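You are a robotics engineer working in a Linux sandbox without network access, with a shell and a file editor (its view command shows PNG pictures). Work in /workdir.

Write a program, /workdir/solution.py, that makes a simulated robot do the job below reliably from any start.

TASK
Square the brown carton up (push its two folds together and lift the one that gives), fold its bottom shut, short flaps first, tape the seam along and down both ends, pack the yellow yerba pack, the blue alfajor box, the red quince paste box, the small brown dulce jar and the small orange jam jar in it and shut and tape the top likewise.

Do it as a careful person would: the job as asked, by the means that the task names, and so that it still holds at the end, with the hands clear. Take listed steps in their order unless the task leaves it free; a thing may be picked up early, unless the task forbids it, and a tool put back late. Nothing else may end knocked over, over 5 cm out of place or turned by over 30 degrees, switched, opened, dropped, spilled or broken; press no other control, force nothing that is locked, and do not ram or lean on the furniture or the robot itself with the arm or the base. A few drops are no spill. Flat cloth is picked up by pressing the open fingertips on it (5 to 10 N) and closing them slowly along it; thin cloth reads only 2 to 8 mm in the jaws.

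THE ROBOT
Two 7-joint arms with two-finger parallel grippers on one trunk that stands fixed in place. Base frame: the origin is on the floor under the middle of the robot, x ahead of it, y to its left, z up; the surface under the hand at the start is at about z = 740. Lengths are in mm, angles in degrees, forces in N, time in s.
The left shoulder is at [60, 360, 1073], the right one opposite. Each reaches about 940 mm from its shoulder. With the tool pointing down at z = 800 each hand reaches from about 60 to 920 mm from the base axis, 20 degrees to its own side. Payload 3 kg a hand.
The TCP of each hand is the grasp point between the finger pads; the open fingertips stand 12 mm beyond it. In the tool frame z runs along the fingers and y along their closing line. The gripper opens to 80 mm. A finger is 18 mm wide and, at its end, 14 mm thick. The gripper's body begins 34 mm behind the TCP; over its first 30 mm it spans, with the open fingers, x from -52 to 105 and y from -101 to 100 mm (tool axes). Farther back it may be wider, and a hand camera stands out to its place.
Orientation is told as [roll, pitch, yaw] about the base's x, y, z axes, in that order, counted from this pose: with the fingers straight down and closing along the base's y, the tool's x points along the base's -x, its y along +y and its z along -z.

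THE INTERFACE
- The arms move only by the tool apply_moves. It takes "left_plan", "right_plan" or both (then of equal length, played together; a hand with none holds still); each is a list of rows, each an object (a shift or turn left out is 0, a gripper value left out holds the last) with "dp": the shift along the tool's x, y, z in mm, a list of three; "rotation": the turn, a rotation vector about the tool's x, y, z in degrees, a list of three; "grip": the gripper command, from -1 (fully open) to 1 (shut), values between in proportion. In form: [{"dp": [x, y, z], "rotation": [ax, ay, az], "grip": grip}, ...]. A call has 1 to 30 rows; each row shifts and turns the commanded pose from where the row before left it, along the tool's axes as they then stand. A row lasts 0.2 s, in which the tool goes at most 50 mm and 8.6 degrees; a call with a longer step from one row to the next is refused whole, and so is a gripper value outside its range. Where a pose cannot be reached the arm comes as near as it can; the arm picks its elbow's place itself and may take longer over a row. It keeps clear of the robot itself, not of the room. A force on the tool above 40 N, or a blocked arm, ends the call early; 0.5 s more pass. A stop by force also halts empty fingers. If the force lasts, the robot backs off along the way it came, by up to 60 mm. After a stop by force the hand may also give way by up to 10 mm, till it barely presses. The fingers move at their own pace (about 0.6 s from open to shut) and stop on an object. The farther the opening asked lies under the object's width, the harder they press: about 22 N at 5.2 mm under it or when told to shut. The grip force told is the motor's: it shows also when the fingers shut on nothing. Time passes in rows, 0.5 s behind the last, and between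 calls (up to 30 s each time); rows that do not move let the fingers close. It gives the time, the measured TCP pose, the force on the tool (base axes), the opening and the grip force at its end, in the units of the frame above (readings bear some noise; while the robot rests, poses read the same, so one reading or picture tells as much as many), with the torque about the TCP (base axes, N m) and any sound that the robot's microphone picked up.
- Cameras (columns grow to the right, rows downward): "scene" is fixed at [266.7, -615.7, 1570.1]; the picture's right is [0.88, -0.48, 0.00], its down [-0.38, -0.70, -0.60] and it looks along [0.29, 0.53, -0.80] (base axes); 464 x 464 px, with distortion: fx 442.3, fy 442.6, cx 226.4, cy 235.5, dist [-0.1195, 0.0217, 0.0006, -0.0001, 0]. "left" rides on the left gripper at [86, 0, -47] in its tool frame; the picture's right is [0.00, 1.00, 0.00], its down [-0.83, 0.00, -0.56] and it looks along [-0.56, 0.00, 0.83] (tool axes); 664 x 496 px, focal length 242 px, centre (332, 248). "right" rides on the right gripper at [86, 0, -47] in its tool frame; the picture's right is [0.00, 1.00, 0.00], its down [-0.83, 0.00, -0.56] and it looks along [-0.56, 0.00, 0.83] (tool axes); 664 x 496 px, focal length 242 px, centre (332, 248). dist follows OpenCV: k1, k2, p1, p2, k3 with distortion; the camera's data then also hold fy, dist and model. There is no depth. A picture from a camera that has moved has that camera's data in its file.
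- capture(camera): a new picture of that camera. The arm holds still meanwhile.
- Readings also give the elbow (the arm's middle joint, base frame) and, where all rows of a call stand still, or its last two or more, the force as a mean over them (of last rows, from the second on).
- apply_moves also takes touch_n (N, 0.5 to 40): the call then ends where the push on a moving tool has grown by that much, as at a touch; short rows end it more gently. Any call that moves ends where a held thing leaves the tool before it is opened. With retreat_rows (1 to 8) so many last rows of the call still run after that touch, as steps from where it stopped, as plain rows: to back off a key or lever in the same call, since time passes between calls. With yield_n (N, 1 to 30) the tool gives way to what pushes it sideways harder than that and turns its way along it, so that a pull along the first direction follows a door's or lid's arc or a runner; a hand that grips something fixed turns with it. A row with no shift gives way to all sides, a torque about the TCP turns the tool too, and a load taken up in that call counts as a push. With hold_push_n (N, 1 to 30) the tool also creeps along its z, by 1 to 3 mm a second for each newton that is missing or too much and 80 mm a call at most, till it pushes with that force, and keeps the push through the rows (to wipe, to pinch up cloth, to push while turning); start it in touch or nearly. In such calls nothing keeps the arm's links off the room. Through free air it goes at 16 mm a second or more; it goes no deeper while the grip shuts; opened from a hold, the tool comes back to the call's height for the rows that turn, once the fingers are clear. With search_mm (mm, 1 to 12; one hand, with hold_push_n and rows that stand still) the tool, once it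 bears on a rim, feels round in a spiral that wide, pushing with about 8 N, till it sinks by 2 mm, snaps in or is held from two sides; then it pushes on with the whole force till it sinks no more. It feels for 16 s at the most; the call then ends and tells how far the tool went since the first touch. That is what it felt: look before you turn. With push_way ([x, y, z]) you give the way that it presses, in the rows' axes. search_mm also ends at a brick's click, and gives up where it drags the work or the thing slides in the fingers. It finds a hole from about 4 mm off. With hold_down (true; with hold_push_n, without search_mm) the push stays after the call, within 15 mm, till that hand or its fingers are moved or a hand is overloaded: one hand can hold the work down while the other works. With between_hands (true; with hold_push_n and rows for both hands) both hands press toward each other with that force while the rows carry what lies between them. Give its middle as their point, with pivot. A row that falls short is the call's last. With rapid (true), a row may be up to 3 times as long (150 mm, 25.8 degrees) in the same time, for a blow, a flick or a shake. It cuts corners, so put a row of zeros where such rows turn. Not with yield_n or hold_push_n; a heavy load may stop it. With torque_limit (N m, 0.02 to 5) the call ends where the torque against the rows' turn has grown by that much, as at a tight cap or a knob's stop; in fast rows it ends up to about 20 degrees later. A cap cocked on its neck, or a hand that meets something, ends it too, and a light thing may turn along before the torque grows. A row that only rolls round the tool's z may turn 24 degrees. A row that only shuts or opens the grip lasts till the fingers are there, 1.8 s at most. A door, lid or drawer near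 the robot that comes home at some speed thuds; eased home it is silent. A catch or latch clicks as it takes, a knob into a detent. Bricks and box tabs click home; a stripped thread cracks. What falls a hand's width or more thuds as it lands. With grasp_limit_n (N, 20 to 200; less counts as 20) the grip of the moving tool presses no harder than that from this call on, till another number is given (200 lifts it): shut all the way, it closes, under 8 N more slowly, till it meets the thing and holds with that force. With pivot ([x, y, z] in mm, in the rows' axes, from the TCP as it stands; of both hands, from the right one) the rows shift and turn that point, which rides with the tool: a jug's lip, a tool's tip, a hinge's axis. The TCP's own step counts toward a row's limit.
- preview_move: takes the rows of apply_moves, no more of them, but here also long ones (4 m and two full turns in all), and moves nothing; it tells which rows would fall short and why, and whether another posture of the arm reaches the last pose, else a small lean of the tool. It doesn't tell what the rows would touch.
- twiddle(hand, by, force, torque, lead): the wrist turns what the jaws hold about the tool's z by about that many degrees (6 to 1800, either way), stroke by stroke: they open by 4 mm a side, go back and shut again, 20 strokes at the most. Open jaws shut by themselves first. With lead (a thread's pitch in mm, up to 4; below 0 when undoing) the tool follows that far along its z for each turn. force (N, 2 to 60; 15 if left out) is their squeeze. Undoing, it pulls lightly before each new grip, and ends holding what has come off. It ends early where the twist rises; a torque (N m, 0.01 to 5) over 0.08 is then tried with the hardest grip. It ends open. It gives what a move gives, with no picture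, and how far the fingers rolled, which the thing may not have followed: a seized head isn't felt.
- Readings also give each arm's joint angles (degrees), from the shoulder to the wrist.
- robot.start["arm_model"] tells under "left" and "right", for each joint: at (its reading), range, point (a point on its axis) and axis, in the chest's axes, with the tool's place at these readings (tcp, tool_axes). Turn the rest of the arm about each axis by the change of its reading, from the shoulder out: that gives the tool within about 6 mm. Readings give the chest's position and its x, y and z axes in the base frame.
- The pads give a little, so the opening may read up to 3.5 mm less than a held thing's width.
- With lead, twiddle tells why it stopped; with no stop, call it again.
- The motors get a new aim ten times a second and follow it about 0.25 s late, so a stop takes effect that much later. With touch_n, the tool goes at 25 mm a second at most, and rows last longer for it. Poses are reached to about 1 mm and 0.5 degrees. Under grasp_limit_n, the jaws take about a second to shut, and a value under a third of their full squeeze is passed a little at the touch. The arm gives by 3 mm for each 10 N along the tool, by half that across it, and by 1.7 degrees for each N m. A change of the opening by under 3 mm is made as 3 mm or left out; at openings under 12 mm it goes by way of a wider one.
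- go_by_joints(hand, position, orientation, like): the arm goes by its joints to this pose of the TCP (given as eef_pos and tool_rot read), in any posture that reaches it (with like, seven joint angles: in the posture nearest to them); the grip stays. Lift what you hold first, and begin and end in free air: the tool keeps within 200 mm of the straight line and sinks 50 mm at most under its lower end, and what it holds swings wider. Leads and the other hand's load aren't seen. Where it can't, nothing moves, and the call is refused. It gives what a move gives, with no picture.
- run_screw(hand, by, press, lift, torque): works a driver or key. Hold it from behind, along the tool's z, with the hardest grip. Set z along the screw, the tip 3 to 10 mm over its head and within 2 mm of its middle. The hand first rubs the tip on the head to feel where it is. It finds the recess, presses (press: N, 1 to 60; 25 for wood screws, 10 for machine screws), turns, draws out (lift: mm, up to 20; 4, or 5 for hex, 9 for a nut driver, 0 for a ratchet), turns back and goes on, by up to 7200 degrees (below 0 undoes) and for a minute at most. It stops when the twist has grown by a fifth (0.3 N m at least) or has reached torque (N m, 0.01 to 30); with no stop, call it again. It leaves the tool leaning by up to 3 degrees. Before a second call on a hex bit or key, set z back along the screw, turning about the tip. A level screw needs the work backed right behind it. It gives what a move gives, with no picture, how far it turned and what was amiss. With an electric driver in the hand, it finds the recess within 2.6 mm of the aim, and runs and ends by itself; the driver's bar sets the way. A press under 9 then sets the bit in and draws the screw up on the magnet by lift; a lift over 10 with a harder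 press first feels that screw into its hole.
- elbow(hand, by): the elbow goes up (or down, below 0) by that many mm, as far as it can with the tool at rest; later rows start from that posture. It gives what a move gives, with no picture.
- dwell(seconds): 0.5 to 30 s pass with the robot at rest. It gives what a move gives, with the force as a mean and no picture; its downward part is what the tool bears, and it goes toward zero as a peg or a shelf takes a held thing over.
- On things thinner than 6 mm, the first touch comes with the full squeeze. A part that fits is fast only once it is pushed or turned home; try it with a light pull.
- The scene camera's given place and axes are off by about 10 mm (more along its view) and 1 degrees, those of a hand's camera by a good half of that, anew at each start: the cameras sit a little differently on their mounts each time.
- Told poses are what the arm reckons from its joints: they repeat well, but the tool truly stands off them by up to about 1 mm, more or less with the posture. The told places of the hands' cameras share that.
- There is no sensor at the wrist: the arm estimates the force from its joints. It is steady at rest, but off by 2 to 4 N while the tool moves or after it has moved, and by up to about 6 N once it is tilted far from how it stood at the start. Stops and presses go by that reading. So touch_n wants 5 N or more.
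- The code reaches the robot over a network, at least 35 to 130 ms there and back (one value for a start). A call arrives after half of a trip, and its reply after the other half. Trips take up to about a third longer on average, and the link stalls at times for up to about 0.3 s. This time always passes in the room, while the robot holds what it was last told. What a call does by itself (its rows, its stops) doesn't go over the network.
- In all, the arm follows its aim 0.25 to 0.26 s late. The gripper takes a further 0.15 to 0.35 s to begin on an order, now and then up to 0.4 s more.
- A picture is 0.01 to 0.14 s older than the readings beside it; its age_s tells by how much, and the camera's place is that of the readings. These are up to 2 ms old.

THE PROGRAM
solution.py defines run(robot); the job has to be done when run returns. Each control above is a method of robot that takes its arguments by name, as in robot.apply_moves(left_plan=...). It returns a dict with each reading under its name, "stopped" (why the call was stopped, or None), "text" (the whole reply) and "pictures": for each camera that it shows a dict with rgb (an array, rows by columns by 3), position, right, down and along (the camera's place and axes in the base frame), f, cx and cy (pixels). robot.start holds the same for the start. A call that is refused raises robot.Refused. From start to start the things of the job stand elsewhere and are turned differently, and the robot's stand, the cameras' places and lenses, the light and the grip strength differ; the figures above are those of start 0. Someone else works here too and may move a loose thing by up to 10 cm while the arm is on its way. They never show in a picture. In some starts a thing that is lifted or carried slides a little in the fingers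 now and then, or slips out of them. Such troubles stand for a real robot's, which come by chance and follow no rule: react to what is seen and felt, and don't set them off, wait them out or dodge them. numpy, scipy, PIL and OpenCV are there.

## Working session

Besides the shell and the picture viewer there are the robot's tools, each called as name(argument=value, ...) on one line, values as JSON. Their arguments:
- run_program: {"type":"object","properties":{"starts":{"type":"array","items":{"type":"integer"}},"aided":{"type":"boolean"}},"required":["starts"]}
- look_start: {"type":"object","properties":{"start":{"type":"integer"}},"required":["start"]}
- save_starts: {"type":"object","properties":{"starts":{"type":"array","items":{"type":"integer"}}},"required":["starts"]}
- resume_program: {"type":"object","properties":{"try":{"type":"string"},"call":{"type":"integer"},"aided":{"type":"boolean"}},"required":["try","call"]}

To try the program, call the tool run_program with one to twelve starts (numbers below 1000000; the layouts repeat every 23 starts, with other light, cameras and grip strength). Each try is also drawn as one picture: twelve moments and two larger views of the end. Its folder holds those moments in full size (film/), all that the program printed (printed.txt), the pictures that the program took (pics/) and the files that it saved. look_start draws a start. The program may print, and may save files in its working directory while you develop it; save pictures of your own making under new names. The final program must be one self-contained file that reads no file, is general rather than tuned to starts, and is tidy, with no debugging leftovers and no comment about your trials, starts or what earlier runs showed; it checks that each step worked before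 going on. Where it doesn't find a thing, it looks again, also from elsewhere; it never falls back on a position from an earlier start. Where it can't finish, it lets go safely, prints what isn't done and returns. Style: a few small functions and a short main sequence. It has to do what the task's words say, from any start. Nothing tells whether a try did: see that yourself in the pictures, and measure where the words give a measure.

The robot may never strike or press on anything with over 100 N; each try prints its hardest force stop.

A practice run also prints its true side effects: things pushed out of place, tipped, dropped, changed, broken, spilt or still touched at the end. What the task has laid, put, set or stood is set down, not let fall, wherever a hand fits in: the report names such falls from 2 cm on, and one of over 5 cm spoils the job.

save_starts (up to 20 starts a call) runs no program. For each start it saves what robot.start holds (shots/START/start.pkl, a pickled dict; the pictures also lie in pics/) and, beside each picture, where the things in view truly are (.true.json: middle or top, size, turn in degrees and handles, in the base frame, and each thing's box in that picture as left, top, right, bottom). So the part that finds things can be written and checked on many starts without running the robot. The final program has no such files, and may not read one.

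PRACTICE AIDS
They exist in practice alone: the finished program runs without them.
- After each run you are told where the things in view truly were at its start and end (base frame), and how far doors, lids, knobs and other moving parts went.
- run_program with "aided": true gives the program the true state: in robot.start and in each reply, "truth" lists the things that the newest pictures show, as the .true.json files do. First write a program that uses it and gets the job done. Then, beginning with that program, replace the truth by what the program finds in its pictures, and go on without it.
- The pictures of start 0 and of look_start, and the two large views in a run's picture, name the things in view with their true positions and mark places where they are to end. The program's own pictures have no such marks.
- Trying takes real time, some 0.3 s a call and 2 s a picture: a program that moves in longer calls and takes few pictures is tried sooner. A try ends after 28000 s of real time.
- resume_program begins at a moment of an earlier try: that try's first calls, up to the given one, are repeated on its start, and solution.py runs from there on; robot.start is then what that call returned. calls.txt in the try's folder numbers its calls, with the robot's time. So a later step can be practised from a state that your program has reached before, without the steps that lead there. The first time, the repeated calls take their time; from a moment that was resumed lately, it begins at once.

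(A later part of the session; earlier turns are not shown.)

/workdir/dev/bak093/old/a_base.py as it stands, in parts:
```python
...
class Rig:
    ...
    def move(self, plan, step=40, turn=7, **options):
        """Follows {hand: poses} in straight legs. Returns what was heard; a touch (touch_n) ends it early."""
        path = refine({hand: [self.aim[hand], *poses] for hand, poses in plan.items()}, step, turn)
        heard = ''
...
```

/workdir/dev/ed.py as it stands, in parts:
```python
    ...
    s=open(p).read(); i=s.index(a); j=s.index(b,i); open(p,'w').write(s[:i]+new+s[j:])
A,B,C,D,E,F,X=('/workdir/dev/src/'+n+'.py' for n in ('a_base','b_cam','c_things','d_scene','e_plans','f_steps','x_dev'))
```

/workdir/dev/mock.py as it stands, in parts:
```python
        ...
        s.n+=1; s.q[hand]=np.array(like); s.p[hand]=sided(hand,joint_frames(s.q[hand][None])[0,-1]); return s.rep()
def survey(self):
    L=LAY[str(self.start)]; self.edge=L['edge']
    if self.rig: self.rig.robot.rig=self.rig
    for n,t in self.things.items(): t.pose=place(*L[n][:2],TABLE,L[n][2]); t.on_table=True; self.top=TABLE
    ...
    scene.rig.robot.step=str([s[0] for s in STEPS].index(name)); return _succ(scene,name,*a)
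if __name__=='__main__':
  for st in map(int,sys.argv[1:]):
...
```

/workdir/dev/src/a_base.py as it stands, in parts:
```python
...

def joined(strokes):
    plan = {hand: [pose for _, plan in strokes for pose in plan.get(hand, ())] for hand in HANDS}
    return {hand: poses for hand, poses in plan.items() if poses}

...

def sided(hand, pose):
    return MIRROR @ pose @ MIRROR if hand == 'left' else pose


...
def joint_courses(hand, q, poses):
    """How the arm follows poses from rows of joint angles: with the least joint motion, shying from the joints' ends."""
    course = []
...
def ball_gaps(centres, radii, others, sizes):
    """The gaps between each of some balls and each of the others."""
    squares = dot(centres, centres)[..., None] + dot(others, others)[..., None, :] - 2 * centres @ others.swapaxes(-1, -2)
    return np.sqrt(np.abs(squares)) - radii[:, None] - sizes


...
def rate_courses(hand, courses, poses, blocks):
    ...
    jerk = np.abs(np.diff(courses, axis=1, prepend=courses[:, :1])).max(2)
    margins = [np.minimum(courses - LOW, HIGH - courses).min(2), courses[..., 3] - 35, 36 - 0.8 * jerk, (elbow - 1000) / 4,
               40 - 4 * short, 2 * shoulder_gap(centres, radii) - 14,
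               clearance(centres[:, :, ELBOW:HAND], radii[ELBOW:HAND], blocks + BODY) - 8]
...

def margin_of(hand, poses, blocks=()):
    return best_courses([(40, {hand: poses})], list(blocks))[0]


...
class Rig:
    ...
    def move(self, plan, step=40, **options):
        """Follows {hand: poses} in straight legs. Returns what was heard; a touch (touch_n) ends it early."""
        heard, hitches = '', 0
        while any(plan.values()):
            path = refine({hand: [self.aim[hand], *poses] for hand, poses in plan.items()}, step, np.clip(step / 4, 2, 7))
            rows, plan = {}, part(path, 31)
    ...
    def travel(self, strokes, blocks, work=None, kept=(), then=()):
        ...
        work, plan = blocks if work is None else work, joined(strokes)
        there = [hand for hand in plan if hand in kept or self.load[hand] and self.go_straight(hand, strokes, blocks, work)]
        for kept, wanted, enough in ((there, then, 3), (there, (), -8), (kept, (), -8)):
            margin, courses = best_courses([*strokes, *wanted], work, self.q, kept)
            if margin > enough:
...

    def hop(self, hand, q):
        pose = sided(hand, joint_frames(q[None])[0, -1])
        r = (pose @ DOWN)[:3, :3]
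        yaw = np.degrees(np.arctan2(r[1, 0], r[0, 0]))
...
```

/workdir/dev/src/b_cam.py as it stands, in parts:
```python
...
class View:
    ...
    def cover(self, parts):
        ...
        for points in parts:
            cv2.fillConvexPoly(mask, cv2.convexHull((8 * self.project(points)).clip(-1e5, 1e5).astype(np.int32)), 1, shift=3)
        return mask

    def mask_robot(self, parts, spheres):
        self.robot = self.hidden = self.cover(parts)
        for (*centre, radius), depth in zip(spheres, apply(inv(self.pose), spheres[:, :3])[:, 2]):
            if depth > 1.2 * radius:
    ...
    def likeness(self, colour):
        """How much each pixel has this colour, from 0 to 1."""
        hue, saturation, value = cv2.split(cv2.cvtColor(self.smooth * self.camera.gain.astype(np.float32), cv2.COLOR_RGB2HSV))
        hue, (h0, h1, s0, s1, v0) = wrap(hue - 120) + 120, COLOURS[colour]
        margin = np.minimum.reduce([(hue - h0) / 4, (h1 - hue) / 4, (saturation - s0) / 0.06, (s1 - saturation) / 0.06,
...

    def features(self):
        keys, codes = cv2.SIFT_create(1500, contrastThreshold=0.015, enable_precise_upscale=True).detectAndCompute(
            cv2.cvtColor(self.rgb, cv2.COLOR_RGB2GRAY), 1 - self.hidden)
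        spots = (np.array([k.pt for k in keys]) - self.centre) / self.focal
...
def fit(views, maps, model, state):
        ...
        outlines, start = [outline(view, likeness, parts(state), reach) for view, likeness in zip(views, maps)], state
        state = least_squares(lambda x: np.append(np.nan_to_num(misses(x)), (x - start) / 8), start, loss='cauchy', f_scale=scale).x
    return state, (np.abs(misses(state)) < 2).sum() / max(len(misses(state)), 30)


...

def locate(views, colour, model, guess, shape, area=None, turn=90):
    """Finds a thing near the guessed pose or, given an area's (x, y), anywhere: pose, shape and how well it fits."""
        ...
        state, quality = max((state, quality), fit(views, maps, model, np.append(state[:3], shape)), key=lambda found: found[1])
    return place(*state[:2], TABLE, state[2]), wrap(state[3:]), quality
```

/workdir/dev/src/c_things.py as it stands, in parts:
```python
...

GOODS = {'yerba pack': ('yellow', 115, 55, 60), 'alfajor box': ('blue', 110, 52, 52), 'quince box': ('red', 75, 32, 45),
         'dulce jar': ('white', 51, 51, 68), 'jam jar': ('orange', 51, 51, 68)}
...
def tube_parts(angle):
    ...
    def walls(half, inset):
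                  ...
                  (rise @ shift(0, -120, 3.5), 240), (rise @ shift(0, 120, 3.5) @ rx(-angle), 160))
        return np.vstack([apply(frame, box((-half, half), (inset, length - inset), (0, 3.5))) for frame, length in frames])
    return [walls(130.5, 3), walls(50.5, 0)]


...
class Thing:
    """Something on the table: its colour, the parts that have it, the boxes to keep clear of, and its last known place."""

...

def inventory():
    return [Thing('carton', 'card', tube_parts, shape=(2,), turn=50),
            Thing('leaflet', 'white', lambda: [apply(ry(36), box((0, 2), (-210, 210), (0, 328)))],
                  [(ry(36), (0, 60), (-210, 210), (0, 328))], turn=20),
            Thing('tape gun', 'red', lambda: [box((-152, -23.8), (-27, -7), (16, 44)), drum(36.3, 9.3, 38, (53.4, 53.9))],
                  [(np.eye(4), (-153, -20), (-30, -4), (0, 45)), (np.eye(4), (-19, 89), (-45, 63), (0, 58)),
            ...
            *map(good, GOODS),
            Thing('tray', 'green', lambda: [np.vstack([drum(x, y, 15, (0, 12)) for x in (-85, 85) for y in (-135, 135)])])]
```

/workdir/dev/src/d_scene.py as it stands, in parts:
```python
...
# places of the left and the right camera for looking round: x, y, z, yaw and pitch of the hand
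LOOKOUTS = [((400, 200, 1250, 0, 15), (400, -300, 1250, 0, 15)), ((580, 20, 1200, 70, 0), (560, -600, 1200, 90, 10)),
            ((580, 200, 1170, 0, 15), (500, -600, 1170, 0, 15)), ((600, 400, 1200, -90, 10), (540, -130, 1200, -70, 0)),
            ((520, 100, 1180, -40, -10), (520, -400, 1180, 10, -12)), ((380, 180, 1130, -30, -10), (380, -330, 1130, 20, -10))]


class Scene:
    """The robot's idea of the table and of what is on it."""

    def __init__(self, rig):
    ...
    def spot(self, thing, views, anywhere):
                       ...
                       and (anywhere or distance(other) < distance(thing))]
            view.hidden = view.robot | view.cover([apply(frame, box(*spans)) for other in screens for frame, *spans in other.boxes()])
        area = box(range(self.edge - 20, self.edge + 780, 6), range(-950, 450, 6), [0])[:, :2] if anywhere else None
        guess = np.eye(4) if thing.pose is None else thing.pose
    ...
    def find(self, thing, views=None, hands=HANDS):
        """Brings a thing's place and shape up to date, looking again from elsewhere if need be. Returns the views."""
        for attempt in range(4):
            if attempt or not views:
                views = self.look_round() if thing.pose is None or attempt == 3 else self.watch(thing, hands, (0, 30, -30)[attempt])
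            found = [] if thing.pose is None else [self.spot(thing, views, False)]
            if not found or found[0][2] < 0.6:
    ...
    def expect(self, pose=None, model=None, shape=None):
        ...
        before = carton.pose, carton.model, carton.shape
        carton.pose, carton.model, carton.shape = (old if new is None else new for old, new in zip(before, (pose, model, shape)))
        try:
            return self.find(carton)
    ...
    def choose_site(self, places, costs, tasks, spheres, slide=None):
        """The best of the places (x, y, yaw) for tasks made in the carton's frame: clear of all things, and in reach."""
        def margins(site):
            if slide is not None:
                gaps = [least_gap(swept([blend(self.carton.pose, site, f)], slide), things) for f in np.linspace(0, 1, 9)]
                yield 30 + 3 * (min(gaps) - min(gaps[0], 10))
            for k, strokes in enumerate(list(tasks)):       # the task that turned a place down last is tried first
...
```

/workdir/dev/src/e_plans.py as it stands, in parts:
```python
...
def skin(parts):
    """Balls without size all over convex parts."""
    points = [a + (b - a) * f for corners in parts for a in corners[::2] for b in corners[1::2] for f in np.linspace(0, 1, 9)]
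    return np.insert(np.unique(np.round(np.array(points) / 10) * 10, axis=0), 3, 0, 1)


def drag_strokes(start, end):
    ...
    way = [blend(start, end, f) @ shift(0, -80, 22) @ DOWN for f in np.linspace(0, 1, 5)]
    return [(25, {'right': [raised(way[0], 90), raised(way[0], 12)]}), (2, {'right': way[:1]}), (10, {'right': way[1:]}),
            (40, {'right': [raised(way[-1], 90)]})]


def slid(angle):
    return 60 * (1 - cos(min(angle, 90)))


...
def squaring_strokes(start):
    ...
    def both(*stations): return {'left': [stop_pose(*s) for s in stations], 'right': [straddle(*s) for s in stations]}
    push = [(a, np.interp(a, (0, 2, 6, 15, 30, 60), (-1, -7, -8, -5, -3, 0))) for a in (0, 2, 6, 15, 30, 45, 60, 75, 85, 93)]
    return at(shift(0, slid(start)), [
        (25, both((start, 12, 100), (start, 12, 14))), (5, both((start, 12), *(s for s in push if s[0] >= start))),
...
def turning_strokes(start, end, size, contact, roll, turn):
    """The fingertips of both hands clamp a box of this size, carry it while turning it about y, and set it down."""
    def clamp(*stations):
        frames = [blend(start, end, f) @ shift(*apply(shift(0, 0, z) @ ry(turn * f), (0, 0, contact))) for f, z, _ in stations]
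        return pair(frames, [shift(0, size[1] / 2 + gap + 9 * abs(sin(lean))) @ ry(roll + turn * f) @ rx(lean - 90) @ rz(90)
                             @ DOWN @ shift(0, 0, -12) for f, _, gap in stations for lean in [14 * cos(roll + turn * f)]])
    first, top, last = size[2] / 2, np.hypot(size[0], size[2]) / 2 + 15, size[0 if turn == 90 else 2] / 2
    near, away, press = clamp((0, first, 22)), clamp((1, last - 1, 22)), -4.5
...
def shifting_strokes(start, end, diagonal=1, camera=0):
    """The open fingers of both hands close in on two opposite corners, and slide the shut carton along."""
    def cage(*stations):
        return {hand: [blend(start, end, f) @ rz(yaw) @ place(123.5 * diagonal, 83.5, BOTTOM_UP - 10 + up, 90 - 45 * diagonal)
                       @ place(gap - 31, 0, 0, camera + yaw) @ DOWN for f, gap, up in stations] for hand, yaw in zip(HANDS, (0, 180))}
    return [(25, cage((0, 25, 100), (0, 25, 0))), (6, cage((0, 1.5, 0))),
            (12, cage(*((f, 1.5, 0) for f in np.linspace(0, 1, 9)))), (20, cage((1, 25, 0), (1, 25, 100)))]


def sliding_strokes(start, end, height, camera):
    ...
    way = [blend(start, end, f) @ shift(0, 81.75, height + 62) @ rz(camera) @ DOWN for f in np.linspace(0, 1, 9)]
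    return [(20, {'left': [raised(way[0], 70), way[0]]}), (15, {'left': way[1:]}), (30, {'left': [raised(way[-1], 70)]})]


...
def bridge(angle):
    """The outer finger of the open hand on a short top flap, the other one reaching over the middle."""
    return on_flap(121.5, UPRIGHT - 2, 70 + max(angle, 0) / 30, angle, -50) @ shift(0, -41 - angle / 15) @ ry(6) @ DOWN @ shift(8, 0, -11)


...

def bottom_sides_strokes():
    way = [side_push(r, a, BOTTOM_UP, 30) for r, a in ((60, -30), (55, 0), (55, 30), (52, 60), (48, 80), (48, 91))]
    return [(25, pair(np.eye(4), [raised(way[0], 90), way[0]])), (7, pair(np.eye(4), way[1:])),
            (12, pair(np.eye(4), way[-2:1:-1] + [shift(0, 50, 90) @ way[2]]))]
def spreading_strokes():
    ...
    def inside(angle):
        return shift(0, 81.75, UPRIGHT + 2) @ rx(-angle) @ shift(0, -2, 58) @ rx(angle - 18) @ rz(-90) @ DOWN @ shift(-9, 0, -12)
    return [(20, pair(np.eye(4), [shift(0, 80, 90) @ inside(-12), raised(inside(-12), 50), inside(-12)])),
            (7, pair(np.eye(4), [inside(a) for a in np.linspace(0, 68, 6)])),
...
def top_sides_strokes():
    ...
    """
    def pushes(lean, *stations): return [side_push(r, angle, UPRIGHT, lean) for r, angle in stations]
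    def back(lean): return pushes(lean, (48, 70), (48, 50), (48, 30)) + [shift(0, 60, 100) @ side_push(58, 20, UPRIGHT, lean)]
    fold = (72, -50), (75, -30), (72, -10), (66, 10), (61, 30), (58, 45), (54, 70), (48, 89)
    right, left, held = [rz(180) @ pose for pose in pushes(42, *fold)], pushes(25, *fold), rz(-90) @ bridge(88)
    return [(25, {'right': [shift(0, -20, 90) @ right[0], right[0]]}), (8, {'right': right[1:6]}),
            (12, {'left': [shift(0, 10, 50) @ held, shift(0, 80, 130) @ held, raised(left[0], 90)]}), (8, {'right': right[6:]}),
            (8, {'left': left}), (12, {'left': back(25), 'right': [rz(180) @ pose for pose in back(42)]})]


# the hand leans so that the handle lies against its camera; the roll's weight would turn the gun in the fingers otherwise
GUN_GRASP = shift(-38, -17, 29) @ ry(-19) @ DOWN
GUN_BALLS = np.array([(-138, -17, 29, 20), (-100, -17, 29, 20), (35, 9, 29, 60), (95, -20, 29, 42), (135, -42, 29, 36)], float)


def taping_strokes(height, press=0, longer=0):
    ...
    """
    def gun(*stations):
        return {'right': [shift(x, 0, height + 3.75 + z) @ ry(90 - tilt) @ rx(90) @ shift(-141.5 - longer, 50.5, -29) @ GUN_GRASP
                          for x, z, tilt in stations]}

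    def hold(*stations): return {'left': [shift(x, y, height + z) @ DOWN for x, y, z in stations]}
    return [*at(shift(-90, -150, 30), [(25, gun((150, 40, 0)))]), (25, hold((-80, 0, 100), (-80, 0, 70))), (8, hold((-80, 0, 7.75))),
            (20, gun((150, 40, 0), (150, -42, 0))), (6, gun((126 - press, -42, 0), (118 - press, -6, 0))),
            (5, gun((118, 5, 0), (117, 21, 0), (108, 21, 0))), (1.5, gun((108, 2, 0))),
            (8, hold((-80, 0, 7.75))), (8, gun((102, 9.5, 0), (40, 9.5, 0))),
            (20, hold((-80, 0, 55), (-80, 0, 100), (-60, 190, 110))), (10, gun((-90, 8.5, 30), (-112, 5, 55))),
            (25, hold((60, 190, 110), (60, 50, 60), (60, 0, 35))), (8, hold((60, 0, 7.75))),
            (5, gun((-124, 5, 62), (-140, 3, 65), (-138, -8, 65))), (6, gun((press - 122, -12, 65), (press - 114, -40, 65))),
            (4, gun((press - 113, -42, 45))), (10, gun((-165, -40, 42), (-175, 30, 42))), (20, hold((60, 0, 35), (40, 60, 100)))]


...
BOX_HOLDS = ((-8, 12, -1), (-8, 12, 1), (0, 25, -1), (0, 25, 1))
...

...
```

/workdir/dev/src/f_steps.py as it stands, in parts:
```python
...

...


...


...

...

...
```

```bash
cd /workdir/dev; rm -rf bak094; cp -r src bak094; cat ed.py; python3 - <<'E'
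import sys; sys.path.insert(0,'/workdir/dev')
from ed import *
# ---- a
sub(A,'import re\n','''"""Squares a flat carton, shuts and tapes its bottom, packs five goods in it, and shuts and tapes its top.

The things are found by fitting models of them to the hand cameras' pictures. Each step is a set of strokes in the
carton's frame; a model of the arms chooses the site and the postures for them, and the way there. STEPS, at the
end, lists the job. Every step checks its result, and is tried again if that is wanting.
"""
import re
''')
sub(A,'"""How the arm follows poses from rows of joint angles: with the least joint motion, shying from the joints\' ends."""','"""How the arm follows poses from rows of joint angles: with the least motion, shying from the joints\' ends."""')
sub(A,'''    squares = dot(centres, centres)[..., None] + dot(others, others)[..., None, :] - 2 * centres @ others.swapaxes(-1, -2)
    return np.sqrt(np.abs(squares)) - radii[:, None] - sizes
''','''    squares = dot(centres, centres)[..., None] + dot(others, others)[..., None, :]
    return np.sqrt(np.abs(squares - 2 * centres @ others.swapaxes(-1, -2))) - radii[:, None] - sizes
''')
sub(A,'''courses[..., 3] - 35, 36 - 0.8 * jerk, (elbow - 1000) / 4,
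               40 - 4 * short,''','''courses[..., 3] - 35, 36 - 0.8 * jerk,
               (elbow - 1000) / 4, 40 - 4 * short,''')
sub(A,'''        heard, hitches = '', 0
''','''        heard, hitches, turn = '', 0, np.clip(step / 4, 2, 7)
''')
sub(A,'plan.items()}, step, np.clip(step / 4, 2, 7))','plan.items()}, step, turn)')
sub(A,'''        there = [hand for hand in plan if hand in kept or self.load[hand] and self.go_straight(hand, strokes, blocks, work)]
''','''        there = [hand for hand in plan
                 if hand in kept or (self.load[hand] and self.go_straight(hand, strokes, blocks, work))]
''')
sub(A,'''    def hop(self, hand, q):
''','''    def hop(self, hand, q):
        """Goes by the joints to a posture. Returns whether the robot agreed to."""
''')
sub(A,'''def margin_of(hand, poses, blocks=()):
''','''def margin_of(hand, poses, blocks=()):
    """How easily one arm follows these poses; below zero it cannot."""
''')
sub(A,'''def sided(hand, pose):
''','''def sided(hand, pose):
    """Mirrors a pose of the left hand into one of the right hand, and back."""
''')
sub(A,'''def joined(strokes):
''','''def joined(strokes):
    """All poses of the strokes, as one plan."""
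''')
# ---- b
sub(B,'''            cv2.fillConvexPoly(mask, cv2.convexHull((8 * self.project(points)).clip(-1e5, 1e5).astype(np.int32)), 1, shift=3)
''','''            eighths = (8 * self.project(points)).clip(-1e5, 1e5).astype(np.int32)
            cv2.fillConvexPoly(mask, cv2.convexHull(eighths), 1, shift=3)
''')
sub(B,'''        hue, saturation, value = cv2.split(cv2.cvtColor(self.smooth * self.camera.gain.astype(np.float32), cv2.COLOR_RGB2HSV))
''','''        balanced = self.smooth * self.camera.gain.astype(np.float32)
        hue, saturation, value = cv2.split(cv2.cvtColor(balanced, cv2.COLOR_RGB2HSV))
''')
sub(B,'''    def mask_robot(self, parts, spheres):
''','''    def mask_robot(self, parts, spheres):
        """Marks the pixels that show the robot, which is given as convex parts and balls."""
''')
sub(B,'''    def features(self):
''','''    def features(self):
        """The rays to striking spots, and what each looks like."""
''')
sub(B,'''        state = least_squares(lambda x: np.append(np.nan_to_num(misses(x)), (x - start) / 8), start, loss='cauchy', f_scale=scale).x
''','''        state = least_squares(lambda x: np.append(np.nan_to_num(misses(x)), (x - start) / 8), start,
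                              loss='cauchy', f_scale=scale).x
''')
between(B,'def locate(','    return place(*state[:2], TABLE, state[2]), wrap','''def likely_places(views, maps, parts, area, yaw, turn):
    """Random places (x, y, yaw) of the area, most of them where the parts' middle would show their colour."""
    rng, middle = np.random.default_rng(0), np.vstack(parts).mean(0)
    points = np.insert(area, 2, TABLE + middle[2], 1)
    chance = sum(pick(likeness, view.project(points)) for view, likeness in zip(views, maps)).astype(float) ** 6
    yaws = yaw + rng.uniform(-turn, turn, 2500)
    spots = rng.choice(area, 2500, p=chance / chance.sum())
    spots = spots - np.outer(cos(yaws), middle[:2]) - np.outer(sin(yaws), [-middle[1], middle[0]])
    return np.column_stack([spots, yaws])


def locate(views, colour, model, guess, shape, area=None, turn=90):
    """Finds a thing near the guessed pose or, given an area's (x, y), anywhere: pose, shape and how well it fits."""
    def better(*fits): return max(fits, key=lambda found: found[1])
    maps, parts, known = [view.likeness(colour) for view in views], model(*shape), [*guess[:2, 3], heading(guess)]
    if area is None:
        trials = [search(views, maps, parts, known + np.random.default_rng(0).normal(0, (20, 20, 8), (200, 3))), known]
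    else:
        trials = [search(views, maps, parts, likely_places(views, maps, parts, area, known[2], turn))]
    state, quality = better(*(fit(views, maps, model, np.append(trial, shape)) for trial in trials))
    if len(shape) and quality < 0.8:
        shape = unfold(views, maps, model, place(*state[:2], TABLE, state[2]), state[3:])
        state, quality = better((state, quality), fit(views, maps, model, np.append(state[:3], shape)))
''')
E
tail -32 src/b_cam.py
```

```text
def sub(p, old, new):
    s=open(p).read(); assert s.count(old)==1,(p,old,s.count(old)); open(p,'w').write(s.replace(old,new))
def between(p, a, b, new):
    s=open(p).read(); i=s.index(a); j=s.index(b,i); open(p,'w').write(s[:i]+new+s[j:])
A,B,C,D,E,F,X=('/workdir/dev/src/'+n+'.py' for n in ('a_base','b_cam','c_things','d_scene','e_plans','f_steps','x_dev'))
        return sum((likeness[view.cover(parts) > 0] - 0.5).sum() for view, likeness in zip(views, maps))

    for k in range(len(shape)):
        trials = [np.array(shape) + change * np.eye(len(shape))[k] for change in range(-120, 121, 10)]
        shape = max(trials, key=lambda angles: merit(angles) - 3 * abs(angles[k] - shape[k]))
    return shape


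def likely_places(views, maps, parts, area, yaw, turn):
    """Random places (x, y, yaw) of the area, most of them where the parts' middle would show their colour."""
    rng, middle = np.random.default_rng(0), np.vstack(parts).mean(0)
    points = np.insert(area, 2, TABLE + middle[2], 1)
    chance = sum(pick(likeness, view.project(points)) for view, likeness in zip(views, maps)).astype(float) ** 6
    yaws = yaw + rng.uniform(-turn, turn, 2500)
    spots = rng.choice(area, 2500, p=chance / chance.sum())
    spots = spots - np.outer(cos(yaws), middle[:2]) - np.outer(sin(yaws), [-middle[1], middle[0]])
    return np.column_stack([spots, yaws])


def locate(views, colour, model, guess, shape, area=None, turn=90):
    """Finds a thing near the guessed pose or, given an area's (x, y), anywhere: pose, shape and how well it fits."""
    def better(*fits): return max(fits, key=lambda found: found[1])
    maps, parts, known = [view.likeness(colour) for view in views], model(*shape), [*guess[:2, 3], heading(guess)]
    if area is None:
        trials = [search(views, maps, parts, known + np.random.default_rng(0).normal(0, (20, 20, 8), (200, 3))), known]
    else:
        trials = [search(views, maps, parts, likely_places(views, maps, parts, area, known[2], turn))]
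    state, quality = better(*(fit(views, maps, model, np.append(trial, shape)) for trial in trials))
    if len(shape) and quality < 0.8:
        shape = unfold(views, maps, model, place(*state[:2], TABLE, state[2]), state[3:])
        state, quality = better((state, quality), fit(views, maps, model, np.append(state[:3], shape)))
    return place(*state[:2], TABLE, state[2]), wrap(state[3:]), quality
```

```bash
cd /workdir/dev; python3 - <<'E'
import sys; sys.path.insert(0,'/workdir/dev')
from ed import *
# ---- c
sub(C,'''        return np.vstack([apply(frame, box((-half, half), (inset, length - inset), (0, 3.5))) for frame, length in frames])
''','''        return np.vstack([apply(frame, box((-half, half), (inset, length - inset), (0, 3.5)))
                          for frame, length in frames])
''')
sub(C,'"""Something on the table: its colour, the parts that have it, the boxes to keep clear of, and its last known place."""','"""Something on the table: its colour, the parts that have it, the boxes to keep clear of, and where it was seen."""')
sub(C,'''def inventory():
''','''def inventory():
    gun = [box((-152, -23.8), (-27, -7), (16, 44)), drum(36.3, 9.3, 38, (53.4, 53.9))]
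    tray = [np.vstack([drum(x, y, 15, (0, 12)) for x in (-85, 85) for y in (-135, 135)])]
''')
sub(C,"lambda: [box((-152, -23.8), (-27, -7), (16, 44)), drum(36.3, 9.3, 38, (53.4, 53.9))],","lambda: gun,")
sub(C,"lambda: [np.vstack([drum(x, y, 15, (0, 12)) for x in (-85, 85) for y in (-135, 135)])])]","lambda: tray)]")
sub(C,"GOODS = {","# the colour that is looked for, length, width and height, in the order of packing\nGOODS = {")
# ---- d
between(D,'LOOKOUTS = [','\n\nclass Scene','''LOOKOUTS = [((400, 200, 1250, 0, 15), (400, -300, 1250, 0, 15)),
            ((580, 20, 1200, 70, 0), (560, -600, 1200, 90, 10)),
            ((580, 200, 1170, 0, 15), (500, -600, 1170, 0, 15)),
            ((600, 400, 1200, -90, 10), (540, -130, 1200, -70, 0)),
            ((520, 100, 1180, -40, -10), (520, -400, 1180, 10, -12)),
            ((380, 180, 1130, -30, -10), (380, -330, 1130, 20, -10))]
''')
sub(D,'''            view.hidden = view.robot | view.cover([apply(frame, box(*spans)) for other in screens for frame, *spans in other.boxes()])
''','''            corners = [apply(frame, box(*spans)) for other in screens for frame, *spans in other.boxes()]
            view.hidden = view.robot | view.cover(corners)
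''')
sub(D,'''        for attempt in range(4):
            if attempt or not views:
                views = self.look_round() if thing.pose is None or attempt == 3 else self.watch(thing, hands, (0, 30, -30)[attempt])
''','''        for turn in (0, 30, -30, None):
            if turn != 0 or not views:
                views = self.look_round() if thing.pose is None or turn is None else self.watch(thing, hands, turn)
''')
sub(D,'''        carton.pose, carton.model, carton.shape = (old if new is None else new for old, new in zip(before, (pose, model, shape)))
''','''        after = [old if new is None else new for old, new in zip(before, (pose, model, shape))]
        carton.pose, carton.model, carton.shape = after
''')
sub(D,'"""The best of the places (x, y, yaw) for tasks made in the carton\'s frame: clear of all things, and in reach."""','"""The best of the places (x, y, yaw) for tasks in the carton\'s frame: clear of all things, and in reach."""')
sub(D,'''                gaps = [least_gap(swept([blend(self.carton.pose, site, f)], slide), things) for f in np.linspace(0, 1, 9)]
''','''                way = [blend(self.carton.pose, site, f) for f in np.linspace(0, 1, 9)]
                gaps = [least_gap(swept([pose], slide), things) for pose in way]
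''')
sub(D,'''    def survey(self):
''','''    def survey(self):
        """Calibrates the cameras, and finds the table's front edge and all things."""
''')
sub(D,'''    def look(self, hand):
''','''    def look(self, hand):
        """A picture from a hand's camera, with its own fingers and the other arm masked."""
''')
# ---- e
sub(E,'''    points = [a + (b - a) * f for corners in parts for a in corners[::2] for b in corners[1::2] for f in np.linspace(0, 1, 9)]
''','''    points = [a + (b - a) * f for corners in parts for a in corners[::2] for b in corners[1::2]
              for f in np.linspace(0, 1, 9)]
''')
sub(E,'''(2, {'right': way[:1]}), (10, {'right': way[1:]}),
            (40, {'right': [raised(way[-1], 90)]})]''','''(2, {'right': way[:1]}),
            (10, {'right': way[1:]}), (40, {'right': [raised(way[-1], 90)]})]''')
sub(E,'''def slid(angle):
''','''def slid(angle):
    """How far the lower wall is pushed along while the carton opens by this angle."""
''')
sub(E,'''    push = [(a, np.interp(a, (0, 2, 6, 15, 30, 60), (-1, -7, -8, -5, -3, 0))) for a in (0, 2, 6, 15, 30, 45, 60, 75, 85, 93)]
''','''    push = [(0, -1), (2, -7), (6, -8), (15, -5), (30, -3), (45, -1.5), (60, 0), (75, 0), (85, 0), (93, 0)]
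''')
sub(E,'''    def clamp(*stations):
        frames = [blend(start, end, f) @ shift(*apply(shift(0, 0, z) @ ry(turn * f), (0, 0, contact))) for f, z, _ in stations]
        return pair(frames, [shift(0, size[1] / 2 + gap + 9 * abs(sin(lean))) @ ry(roll + turn * f) @ rx(lean - 90) @ rz(90)
                             @ DOWN @ shift(0, 0, -12) for f, _, gap in stations for lean in [14 * cos(roll + turn * f)]])
''','''    def tip(angle, gap):
        lean = 14 * cos(angle)
        wall = shift(0, size[1] / 2 + gap + 9 * abs(sin(lean)))
        return wall @ ry(angle) @ rx(lean - 90) @ rz(90) @ DOWN @ shift(0, 0, -12)

    def clamp(*stations):
        frames = [blend(start, end, f) @ shift(*apply(shift(0, 0, z) @ ry(turn * f), (0, 0, contact)))
                  for f, z, _ in stations]
        return pair(frames, [tip(roll + turn * f, gap) for f, _, gap in stations])

''')
sub(E,'''    def cage(*stations):
        return {hand: [blend(start, end, f) @ rz(yaw) @ place(123.5 * diagonal, 83.5, BOTTOM_UP - 10 + up, 90 - 45 * diagonal)
                       @ place(gap - 31, 0, 0, camera + yaw) @ DOWN for f, gap, up in stations] for hand, yaw in zip(HANDS, (0, 180))}
''','''    def cage(*stations):
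        return {hand: [blend(start, end, f) @ rz(yaw) @ corner @ place(gap - 31, 0, up, camera + yaw) @ DOWN
                       for f, gap, up in stations] for hand, yaw in zip(HANDS, (0, 180))}

    corner = place(123.5 * diagonal, 83.5, BOTTOM_UP - 10, 90 - 45 * diagonal)
''')
sub(E,'''(15, {'left': way[1:]}), (30, {'left': [raised(way[-1], 70)]})]''','''(15, {'left': way[1:]}),
            (30, {'left': [raised(way[-1], 70)]})]''')
sub(E,'''    return on_flap(121.5, UPRIGHT - 2, 70 + max(angle, 0) / 30, angle, -50) @ shift(0, -41 - angle / 15) @ ry(6) @ DOWN @ shift(8, 0, -11)
''','''    tip = on_flap(121.5, UPRIGHT - 2, 70 + max(angle, 0) / 30, angle, -50)
    return tip @ shift(0, -41 - angle / 15) @ ry(6) @ DOWN @ shift(8, 0, -11)
''')
sub(E,'''        return shift(0, 81.75, UPRIGHT + 2) @ rx(-angle) @ shift(0, -2, 58) @ rx(angle - 18) @ rz(-90) @ DOWN @ shift(-9, 0, -12)
''','''        tip = shift(0, 81.75, UPRIGHT + 2) @ rx(-angle) @ shift(0, -2, 58)
        return tip @ rx(angle - 18) @ rz(-90) @ DOWN @ shift(-9, 0, -12)

''')
sub(E,'''    def pushes(lean, *stations): return [side_push(r, angle, UPRIGHT, lean) for r, angle in stations]
    def back(lean): return pushes(lean, (48, 70), (48, 50), (48, 30)) + [shift(0, 60, 100) @ side_push(58, 20, UPRIGHT, lean)]
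''','''    def pushes(lean, *stations):
        return [side_push(r, angle, UPRIGHT, lean) for r, angle in stations]

    def back(lean):
        return pushes(lean, (48, 70), (48, 50), (48, 30)) + [shift(0, 60, 100) @ side_push(58, 20, UPRIGHT, lean)]

''')
sub(E,'''raised(left[0], 90)]}), (8, {'right': right[6:]}),
            (8, {'left': left}), (12,''','''raised(left[0], 90)]}),
            (8, {'right': right[6:]}), (8, {'left': left}),
            (12,''')
sub(E,"# the hand leans so that the handle lies against its camera; the roll's weight would turn the gun in the fingers otherwise","# the hand leans so that the handle lies against its camera; else the roll's weight would turn the gun in the fingers")
sub(E,"(35, 9, 29, 60), (95, -20, 29, 42), (135, -42, 29, 36)], float)","(35, 9, 29, 60), (95, -20, 29, 42),\n                      (135, -42, 29, 36)], float)")
between(E,'    def gun(*stations):','\n\n# where each good','''    def gun(*stations):
        return {'right': [shift(x, 0, height + 3.75 + z) @ ry(90 - tilt) @ from_roller for x, z, tilt in stations]}

    def hold(*stations):
        return {'left': [shift(x, y, height + z) @ DOWN for x, y, z in stations]}

    from_roller = rx(90) @ shift(-141.5 - longer, 50.5, -29) @ GUN_GRASP
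    return [*at(shift(-90, -150, 30), [(25, gun((150, 40, 0)))]),
            (25, hold((-80, 0, 100), (-80, 0, 70))), (8, hold((-80, 0, 7.75))),
            (20, gun((150, 40, 0), (150, -42, 0))), (6, gun((126 - press, -42, 0), (118 - press, -6, 0))),
            (5, gun((118, 5, 0), (117, 21, 0), (108, 21, 0))), (1.5, gun((108, 2, 0))),
            (8, hold((-80, 0, 7.75))), (8, gun((102, 9.5, 0), (40, 9.5, 0))),
            (20, hold((-80, 0, 55), (-80, 0, 100), (-60, 190, 110))), (10, gun((-90, 8.5, 30), (-112, 5, 55))),
            (25, hold((60, 190, 110), (60, 50, 60), (60, 0, 35))), (8, hold((60, 0, 7.75))),
            (5, gun((-124, 5, 62), (-140, 3, 65), (-138, -8, 65))),
            (6, gun((press - 122, -12, 65), (press - 114, -40, 65))), (4, gun((press - 113, -42, 45))),
            (10, gun((-165, -40, 42), (-175, 30, 42))), (20, hold((60, 0, 35), (40, 60, 100)))]
''')
sub(E,'"""The left hand in the carton, closing along it, with its camera to the side and the fingers swung to x by the tilt."""','"""The left hand in the carton, closing along it; its camera is to the side, and the tilt swings the tips to x."""')
sub(E,'''    entry = [(0, 120)] if tilt else [(0, 145), (x, 125)]       # the hand's body is between the short flaps by then
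    return [(20, {'left': [slot(*station, 0, *hold) for station in [(0, 290), *entry]] + [slot(x, z + 14, tilt, *hold)]}),
''','''    entry = [(0, 120, 0)] if tilt else [(0, 145, 0), (x, 125, 0)]   # the hand's body is between the short flaps by then
    return [(20, {'left': [slot(*station, *hold) for station in [(0, 290, 0), *entry, (x, z + 14, tilt)]]}),
''')
sub(E,'''    return [[(10, {'left': way[:2]}), (5, {'left': way[2:]})], *([(8, {'left': [slot(*against, *lane)]})] for lane in others)]
''','''    return [[(10, {'left': way[:2]}), (5, {'left': way[2:]})],
            *([(8, {'left': [slot(*against, *lane)]})] for lane in others)]
''')
sub(E,'''def bottom_sides_strokes():
''','''def bottom_sides_strokes():
    """Both long bottom flaps are folded down on the short ones; they spring back halfway."""
''')
sub(E,'''def packing_strokes(name, hold):
''','''def packing_strokes(name, hold):
    """A good goes into the carton and down to its floor; the hand leaves it, and rises to where it can look in."""
''')
# ---- f
sub(F,'''def scatter(xs, ys, yaws):
''','''def scatter(xs, ys, yaws):
    """Places (x, y, yaw) to choose from, within these ranges."""
''')
sub(F,'''    costs = 0.03 * norm((places - here) * [1, 1, 3]) + 8 * (np.arange(len(places)) > 0) + 0.1 * np.maximum(510 - places[:, 0], 0)
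''','''    costs = 0.03 * norm((places - here) * [1, 1, 3]) + 8 * (np.arange(len(places)) > 0)
    costs += 0.1 * np.maximum(510 - places[:, 0], 0)
''')
sub(F,'''    return scene.choose_site(places, costs, [squaring_strokes(0), standing_up_strokes(tube, 80, tube @ rz(90))[:4]], room,
                             skin(tube_parts(2)[:1]))
''','''    tasks = [squaring_strokes(0), standing_up_strokes(tube, 80, tube @ rz(90))[:4]]
    return scene.choose_site(places, costs, tasks, room, skin(tube_parts(2)[:1]))
''')
sub(F,'''def make_room(scene):
''','''def make_room(scene):
    """Drags the flat carton to where it can be squared."""
''')
sub(F,'''def carry(scene, strokes, opening):
''','''def carry(scene, strokes, opening):
    """Makes turning strokes, once the hands feel the carton between them."""
''')
sub(F,'''    require(all(edge_contrast(views, carton.pose, yaw) > 0.25 for yaw in (-90, 90)), 'a short bottom flap has not stayed down')
''','''    contrast = min(edge_contrast(views, carton.pose, yaw) for yaw in (-90, 90))
    require(contrast > 0.25, 'a short bottom flap has not stayed down')
''')
sub(F,'''        grasps = [block(thing.pose, (-35, 35), (-108, 108), (0, 300)) for thing in scene.others() if thing.name in list(GOODS)[:3]]
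''','''        boxes = [thing for thing in scene.others() if thing.name in list(GOODS)[:3]]
        grasps = [block(thing.pose, (-35, 35), (-108, 108), (0, 300)) for thing in boxes]
''')
sub(F,'''def slide(scene, height):
''','''def slide(scene, height):
    """Brings the standing carton to its working site."""
''')
sub(F,'"""Brings a hand over a thing and makes sure that it is still there. Returns the chosen poses: over it, at it, ..."""','"""Brings a hand over a thing, and makes sure that it is still there. Returns the chosen poses and details."""')
between(F,'    def redder(view, line):','\n\ndef lay_tape','''    def redder(view, line):
        rgb = pick(view.smooth, view.project(apply(pose, line[:, None] + box([0], (-44, 0, 44), [0])))) + 0.01
        red = np.log(rgb[..., 0] / rgb[..., 1])
        return red[:, 1] - red[:, ::2].max(1) > 0.05

    def share(line, normal):
        facing = [view for view in views if (apply(inv(pose), view.pose[:3, 3]) - line[0]) @ normal > 0]
        return np.mean(np.any([redder(view, line) for view in facing], 0))

    ends = [share(box([124 * side], [0], range(height - 30, height - 3, 2)), (side, 0, 0)) for side in (-1, 1)]
    return [share(box(range(-114, 115, 3), [0], [height + 4]), (0, 0, 1)), *ends]
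''')
sub(F,'''def shift_for_flip(scene):
''','''def shift_for_flip(scene):
    """Brings the taped carton to where both hands can turn it over."""
''')
sub(F,'''        strokes = easiest(scene, [shifting_strokes(carton.pose, site, diagonal, camera) for diagonal in (1, -1) for camera in (0, 180)])
''','''        strokes = easiest(scene, [shifting_strokes(carton.pose, site, diagonal, camera)
                                  for diagonal in (1, -1) for camera in (0, 180)])
''')
sub(F,'"""The best way to take a good so that it can be packed: the hand\'s poses, the hold for the carton, and if it is easy."""','"""The best way to take a good for packing: the hand\'s poses, the hold in the carton, and whether it is easy."""')
sub(F,'''                found.append((min(inside, room, 20), abs(lean) / 2 + 1.5 * rank, poses, hold, room > 6 and abs(lean) <= 12))
''','''                easy = room > 6 and abs(lean) <= 12
                found.append((min(inside, room, 20), abs(lean) / 2 + 1.5 * rank, poses, hold, easy))
''')
E
awk 'length($0)>120{print FILENAME":"FNR": "$0}' src/[a-f]*.py; python3 -m pyflakes --version 2>&1 | head -1; python3 -m pycodestyle --version 2>&1 | head -1
cat > cmp.py <<'E'
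import sys,hashlib
src=sys.argv[1]; sts=sys.argv[2:]
exec(open('/workdir/dev/mock.py').read().replace("/workdir/dev/src/","/workdir/dev/"+src+"/").split("if __name__")[0])
TR=[]
_am,_gj=Mock.apply_moves,Mock.go_by_joints
def am(s,**k):
    r=_am(s,**k); TR.append(np.concatenate([s.q['left'],s.q['right'],[s.o['left'],s.o['right']]])); return r
Mock.apply_moves=am
for st in map(int,sts):
    TR.clear(); Scene.start=st; r=Mock(st); r.G={}; run(r); print({k:g for k,g in r.G.items() if g<8}); np.save(f'/tmp/tr_{src}_{st}.npy',np.array(TR))
E
export OMP_NUM_THREADS=1; (python3 cmp.py bak094 6 11 > /tmp/c1.txt 2>&1 & python3 cmp.py src 6 11 > /tmp/c2.txt 2>&1; wait); tail -n 4 /tmp/c2.txt | cut -c1-300; python3 -c "
import numpy as np
for s in (6,11):
    a,b=np.load(f'/tmp/tr_bak094_{s}.npy'),np.load(f'/tmp/tr_src_{s}.npy'); print(a.shape,b.shape,np.abs(a-b).max() if a.shape==b.shape else '')"
```

```text
python3.13: No module named pyflakes
python3.13: No module named pycodestyle
  (503 -161 -20) g29 m[15,15] 2s  (503 -161 -20) g29 m[15,15] 1s  (548 -155 73) g33 m[24,19] 1s  (551 -165 30) g105 m[16,26] 18s  (500 -177 1) g28 m[29] 1s cage3:20/161  (541 -133 36) g65 m[18,29,20,32,27] 16s J11 H (-16, 8, -1) J12 J13 J14 J15The carton is packed and taped.
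{}
  (577 -252 -1) g40 m[27,31] 1s  (577 -252 -1) g40 m[27,31] 1s  (554 -238 99) g32 m[28,23] 1s  (577 -196 24) g29 m[15,30] 9s  (593 -199 17) g37 m[29] 1s cage0:20/120  (568 -204 28) g34 m[19,29,20,32,28] 8s H (-16, 8, -1) J12 J14 J15The carton is packed and taped.
{}
(278, 16) (278, 16) 4.973799150320701e-13
(278, 16) (278, 16) 4.973799150320701e-13
```

```bash
cd /workdir/dev; cat > fin.sh <<'E'
#!/bin/bash
cd /workdir/dev/src; cat a_base.py b_cam.py c_things.py d_scene.py e_plans.py f_steps.py > /workdir/solution.py
python3 -c "compile(open('/workdir/solution.py').read(),'s','exec')"; wc -l /workdir/solution.py; md5sum /workdir/solution.py
E
chmod +x fin.sh; ./fin.sh; cat > /tmp/vr.py <<'E'
import pickle,numpy as np,warnings
np.set_printoptions(suppress=True,precision=2)
def load(src):
    g={}
    for f in ('a_base','b_cam','c_things','d_scene','e_plans','f_steps'): exec(open(f'/workdir/dev/{src}/{f}.py').read(),g)
    return g
S=pickle.load(open('/workdir/shots/3/start.pkl','rb'))
for src in ('bak094','src'):
    g=load(src); views=[g['View'](g['Camera'](),S['pictures'][h]) for h in ('left','right')]
    area=g['box'](range(300,1100,6),range(-950,450,6),[0])[:,:2]
    for t in g['inventory']():
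        if t.name not in ('carton','yerba pack','jam jar','tray'): continue
        p,s,q=g['locate'](views,t.colour,t.model,np.eye(4),t.shape,area,t.turn); p2,s2,q2=g['locate'](views,t.colour,t.model,p,t.shape,None,t.turn)
        print(src,t.name,p[:2,3],s,round(q,3),p2[:2,3],round(q2,3))
    print(g['tape_shares'](views,g['place'](560,0,740,90),101))
E
python3 /tmp/vr.py; grep -n -i -E "trial|debug|start [0-9]|earlier run|TODO|open\(" /workdir/solution.py
```

```text
1633 /workdir/solution.py
acde933b51425e6f84a9f144be8837e2  /workdir/solution.py
bak094 carton [ 606.18 -241.37] [1.57] 0.643 [ 606.15 -241.41] 0.64
bak094 yerba pack [568.93  81.83] [] 0.479 [568.91  81.89] 0.479
bak094 jam jar [545.88 166.44] [] 0.895 [545.93 166.32] 0.895
bak094 tray [364.13 126.9 ] [] 0.451 [358.84 112.97] 0.435
[np.float64(0.2727272727272727), np.float64(0.0), np.float64(0.0)]
src carton [ 606.18 -241.37] [1.57] 0.643 [ 606.15 -241.41] 0.64
src yerba pack [568.93  81.83] [] 0.479 [568.91  81.89] 0.479
src jam jar [545.88 166.44] [] 0.895 [545.93 166.32] 0.895
src tray [364.13 126.9 ] [] 0.451 [358.84 112.97] 0.435
[np.float64(0.2727272727272727), np.float64(0.0), np.float64(0.0)]
598:        trials = best[:, None] + size * rng.normal(0, (25, 25, 15), (len(best), 24, 3)) * (np.arange(24) > 0)[:, None]
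599:        best = trials[np.arange(len(best)), merit(trials).argmax(1)]
649:        trials = [np.array(shape) + change * np.eye(len(shape))[k] for change in range(-120, 121, 10)]
650:        shape = max(trials, key=lambda angles: merit(angles) - 3 * abs(angles[k] - shape[k]))
670:        trials = [search(views, maps, parts, known + np.random.default_rng(0).normal(0, (20, 20, 8), (200, 3))), known]
672:        trials = [search(views, maps, parts, likely_places(views, maps, parts, area, known[2], turn))]
673:    state, quality = better(*(fit(views, maps, model, np.append(trial, shape)) for trial in trials))
```

```bash
cd /workdir/dev; sed -i 's/\btrials\b/options/g; s/\btrial\b/option/g' src/b_cam.py; awk 'length($0)>120{print FILENAME":"FNR": "$0}' src/[a-f]*.py; ./fin.sh; ls ../runs | sed 's/.*start//' | sort -n | uniq | tr '\n' ' '; ls ../shots | sort -n | tr '\n' ' '
```

```text
1633 /workdir/solution.py
34cd82c8e7a107eb40802fa811c12fee  /workdir/solution.py
0 1 2 3 4 5 6 7 8 9 10 11 12 13 14 15 16 17 18 19 20 21 22 23 24 25 26 27 28 29 31 32 33 34 35 36 37 38 39 40 41 42 43 44 45 46 47 48 49 50 51 52 53 54 55 56 57 58 59 60 61 62 63 64 65 66 68 69 70 82 0 1 2 3 4 5 6 7 8 9 10 11 12 13 14 15 16 17 18 19 20 21 22 
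```

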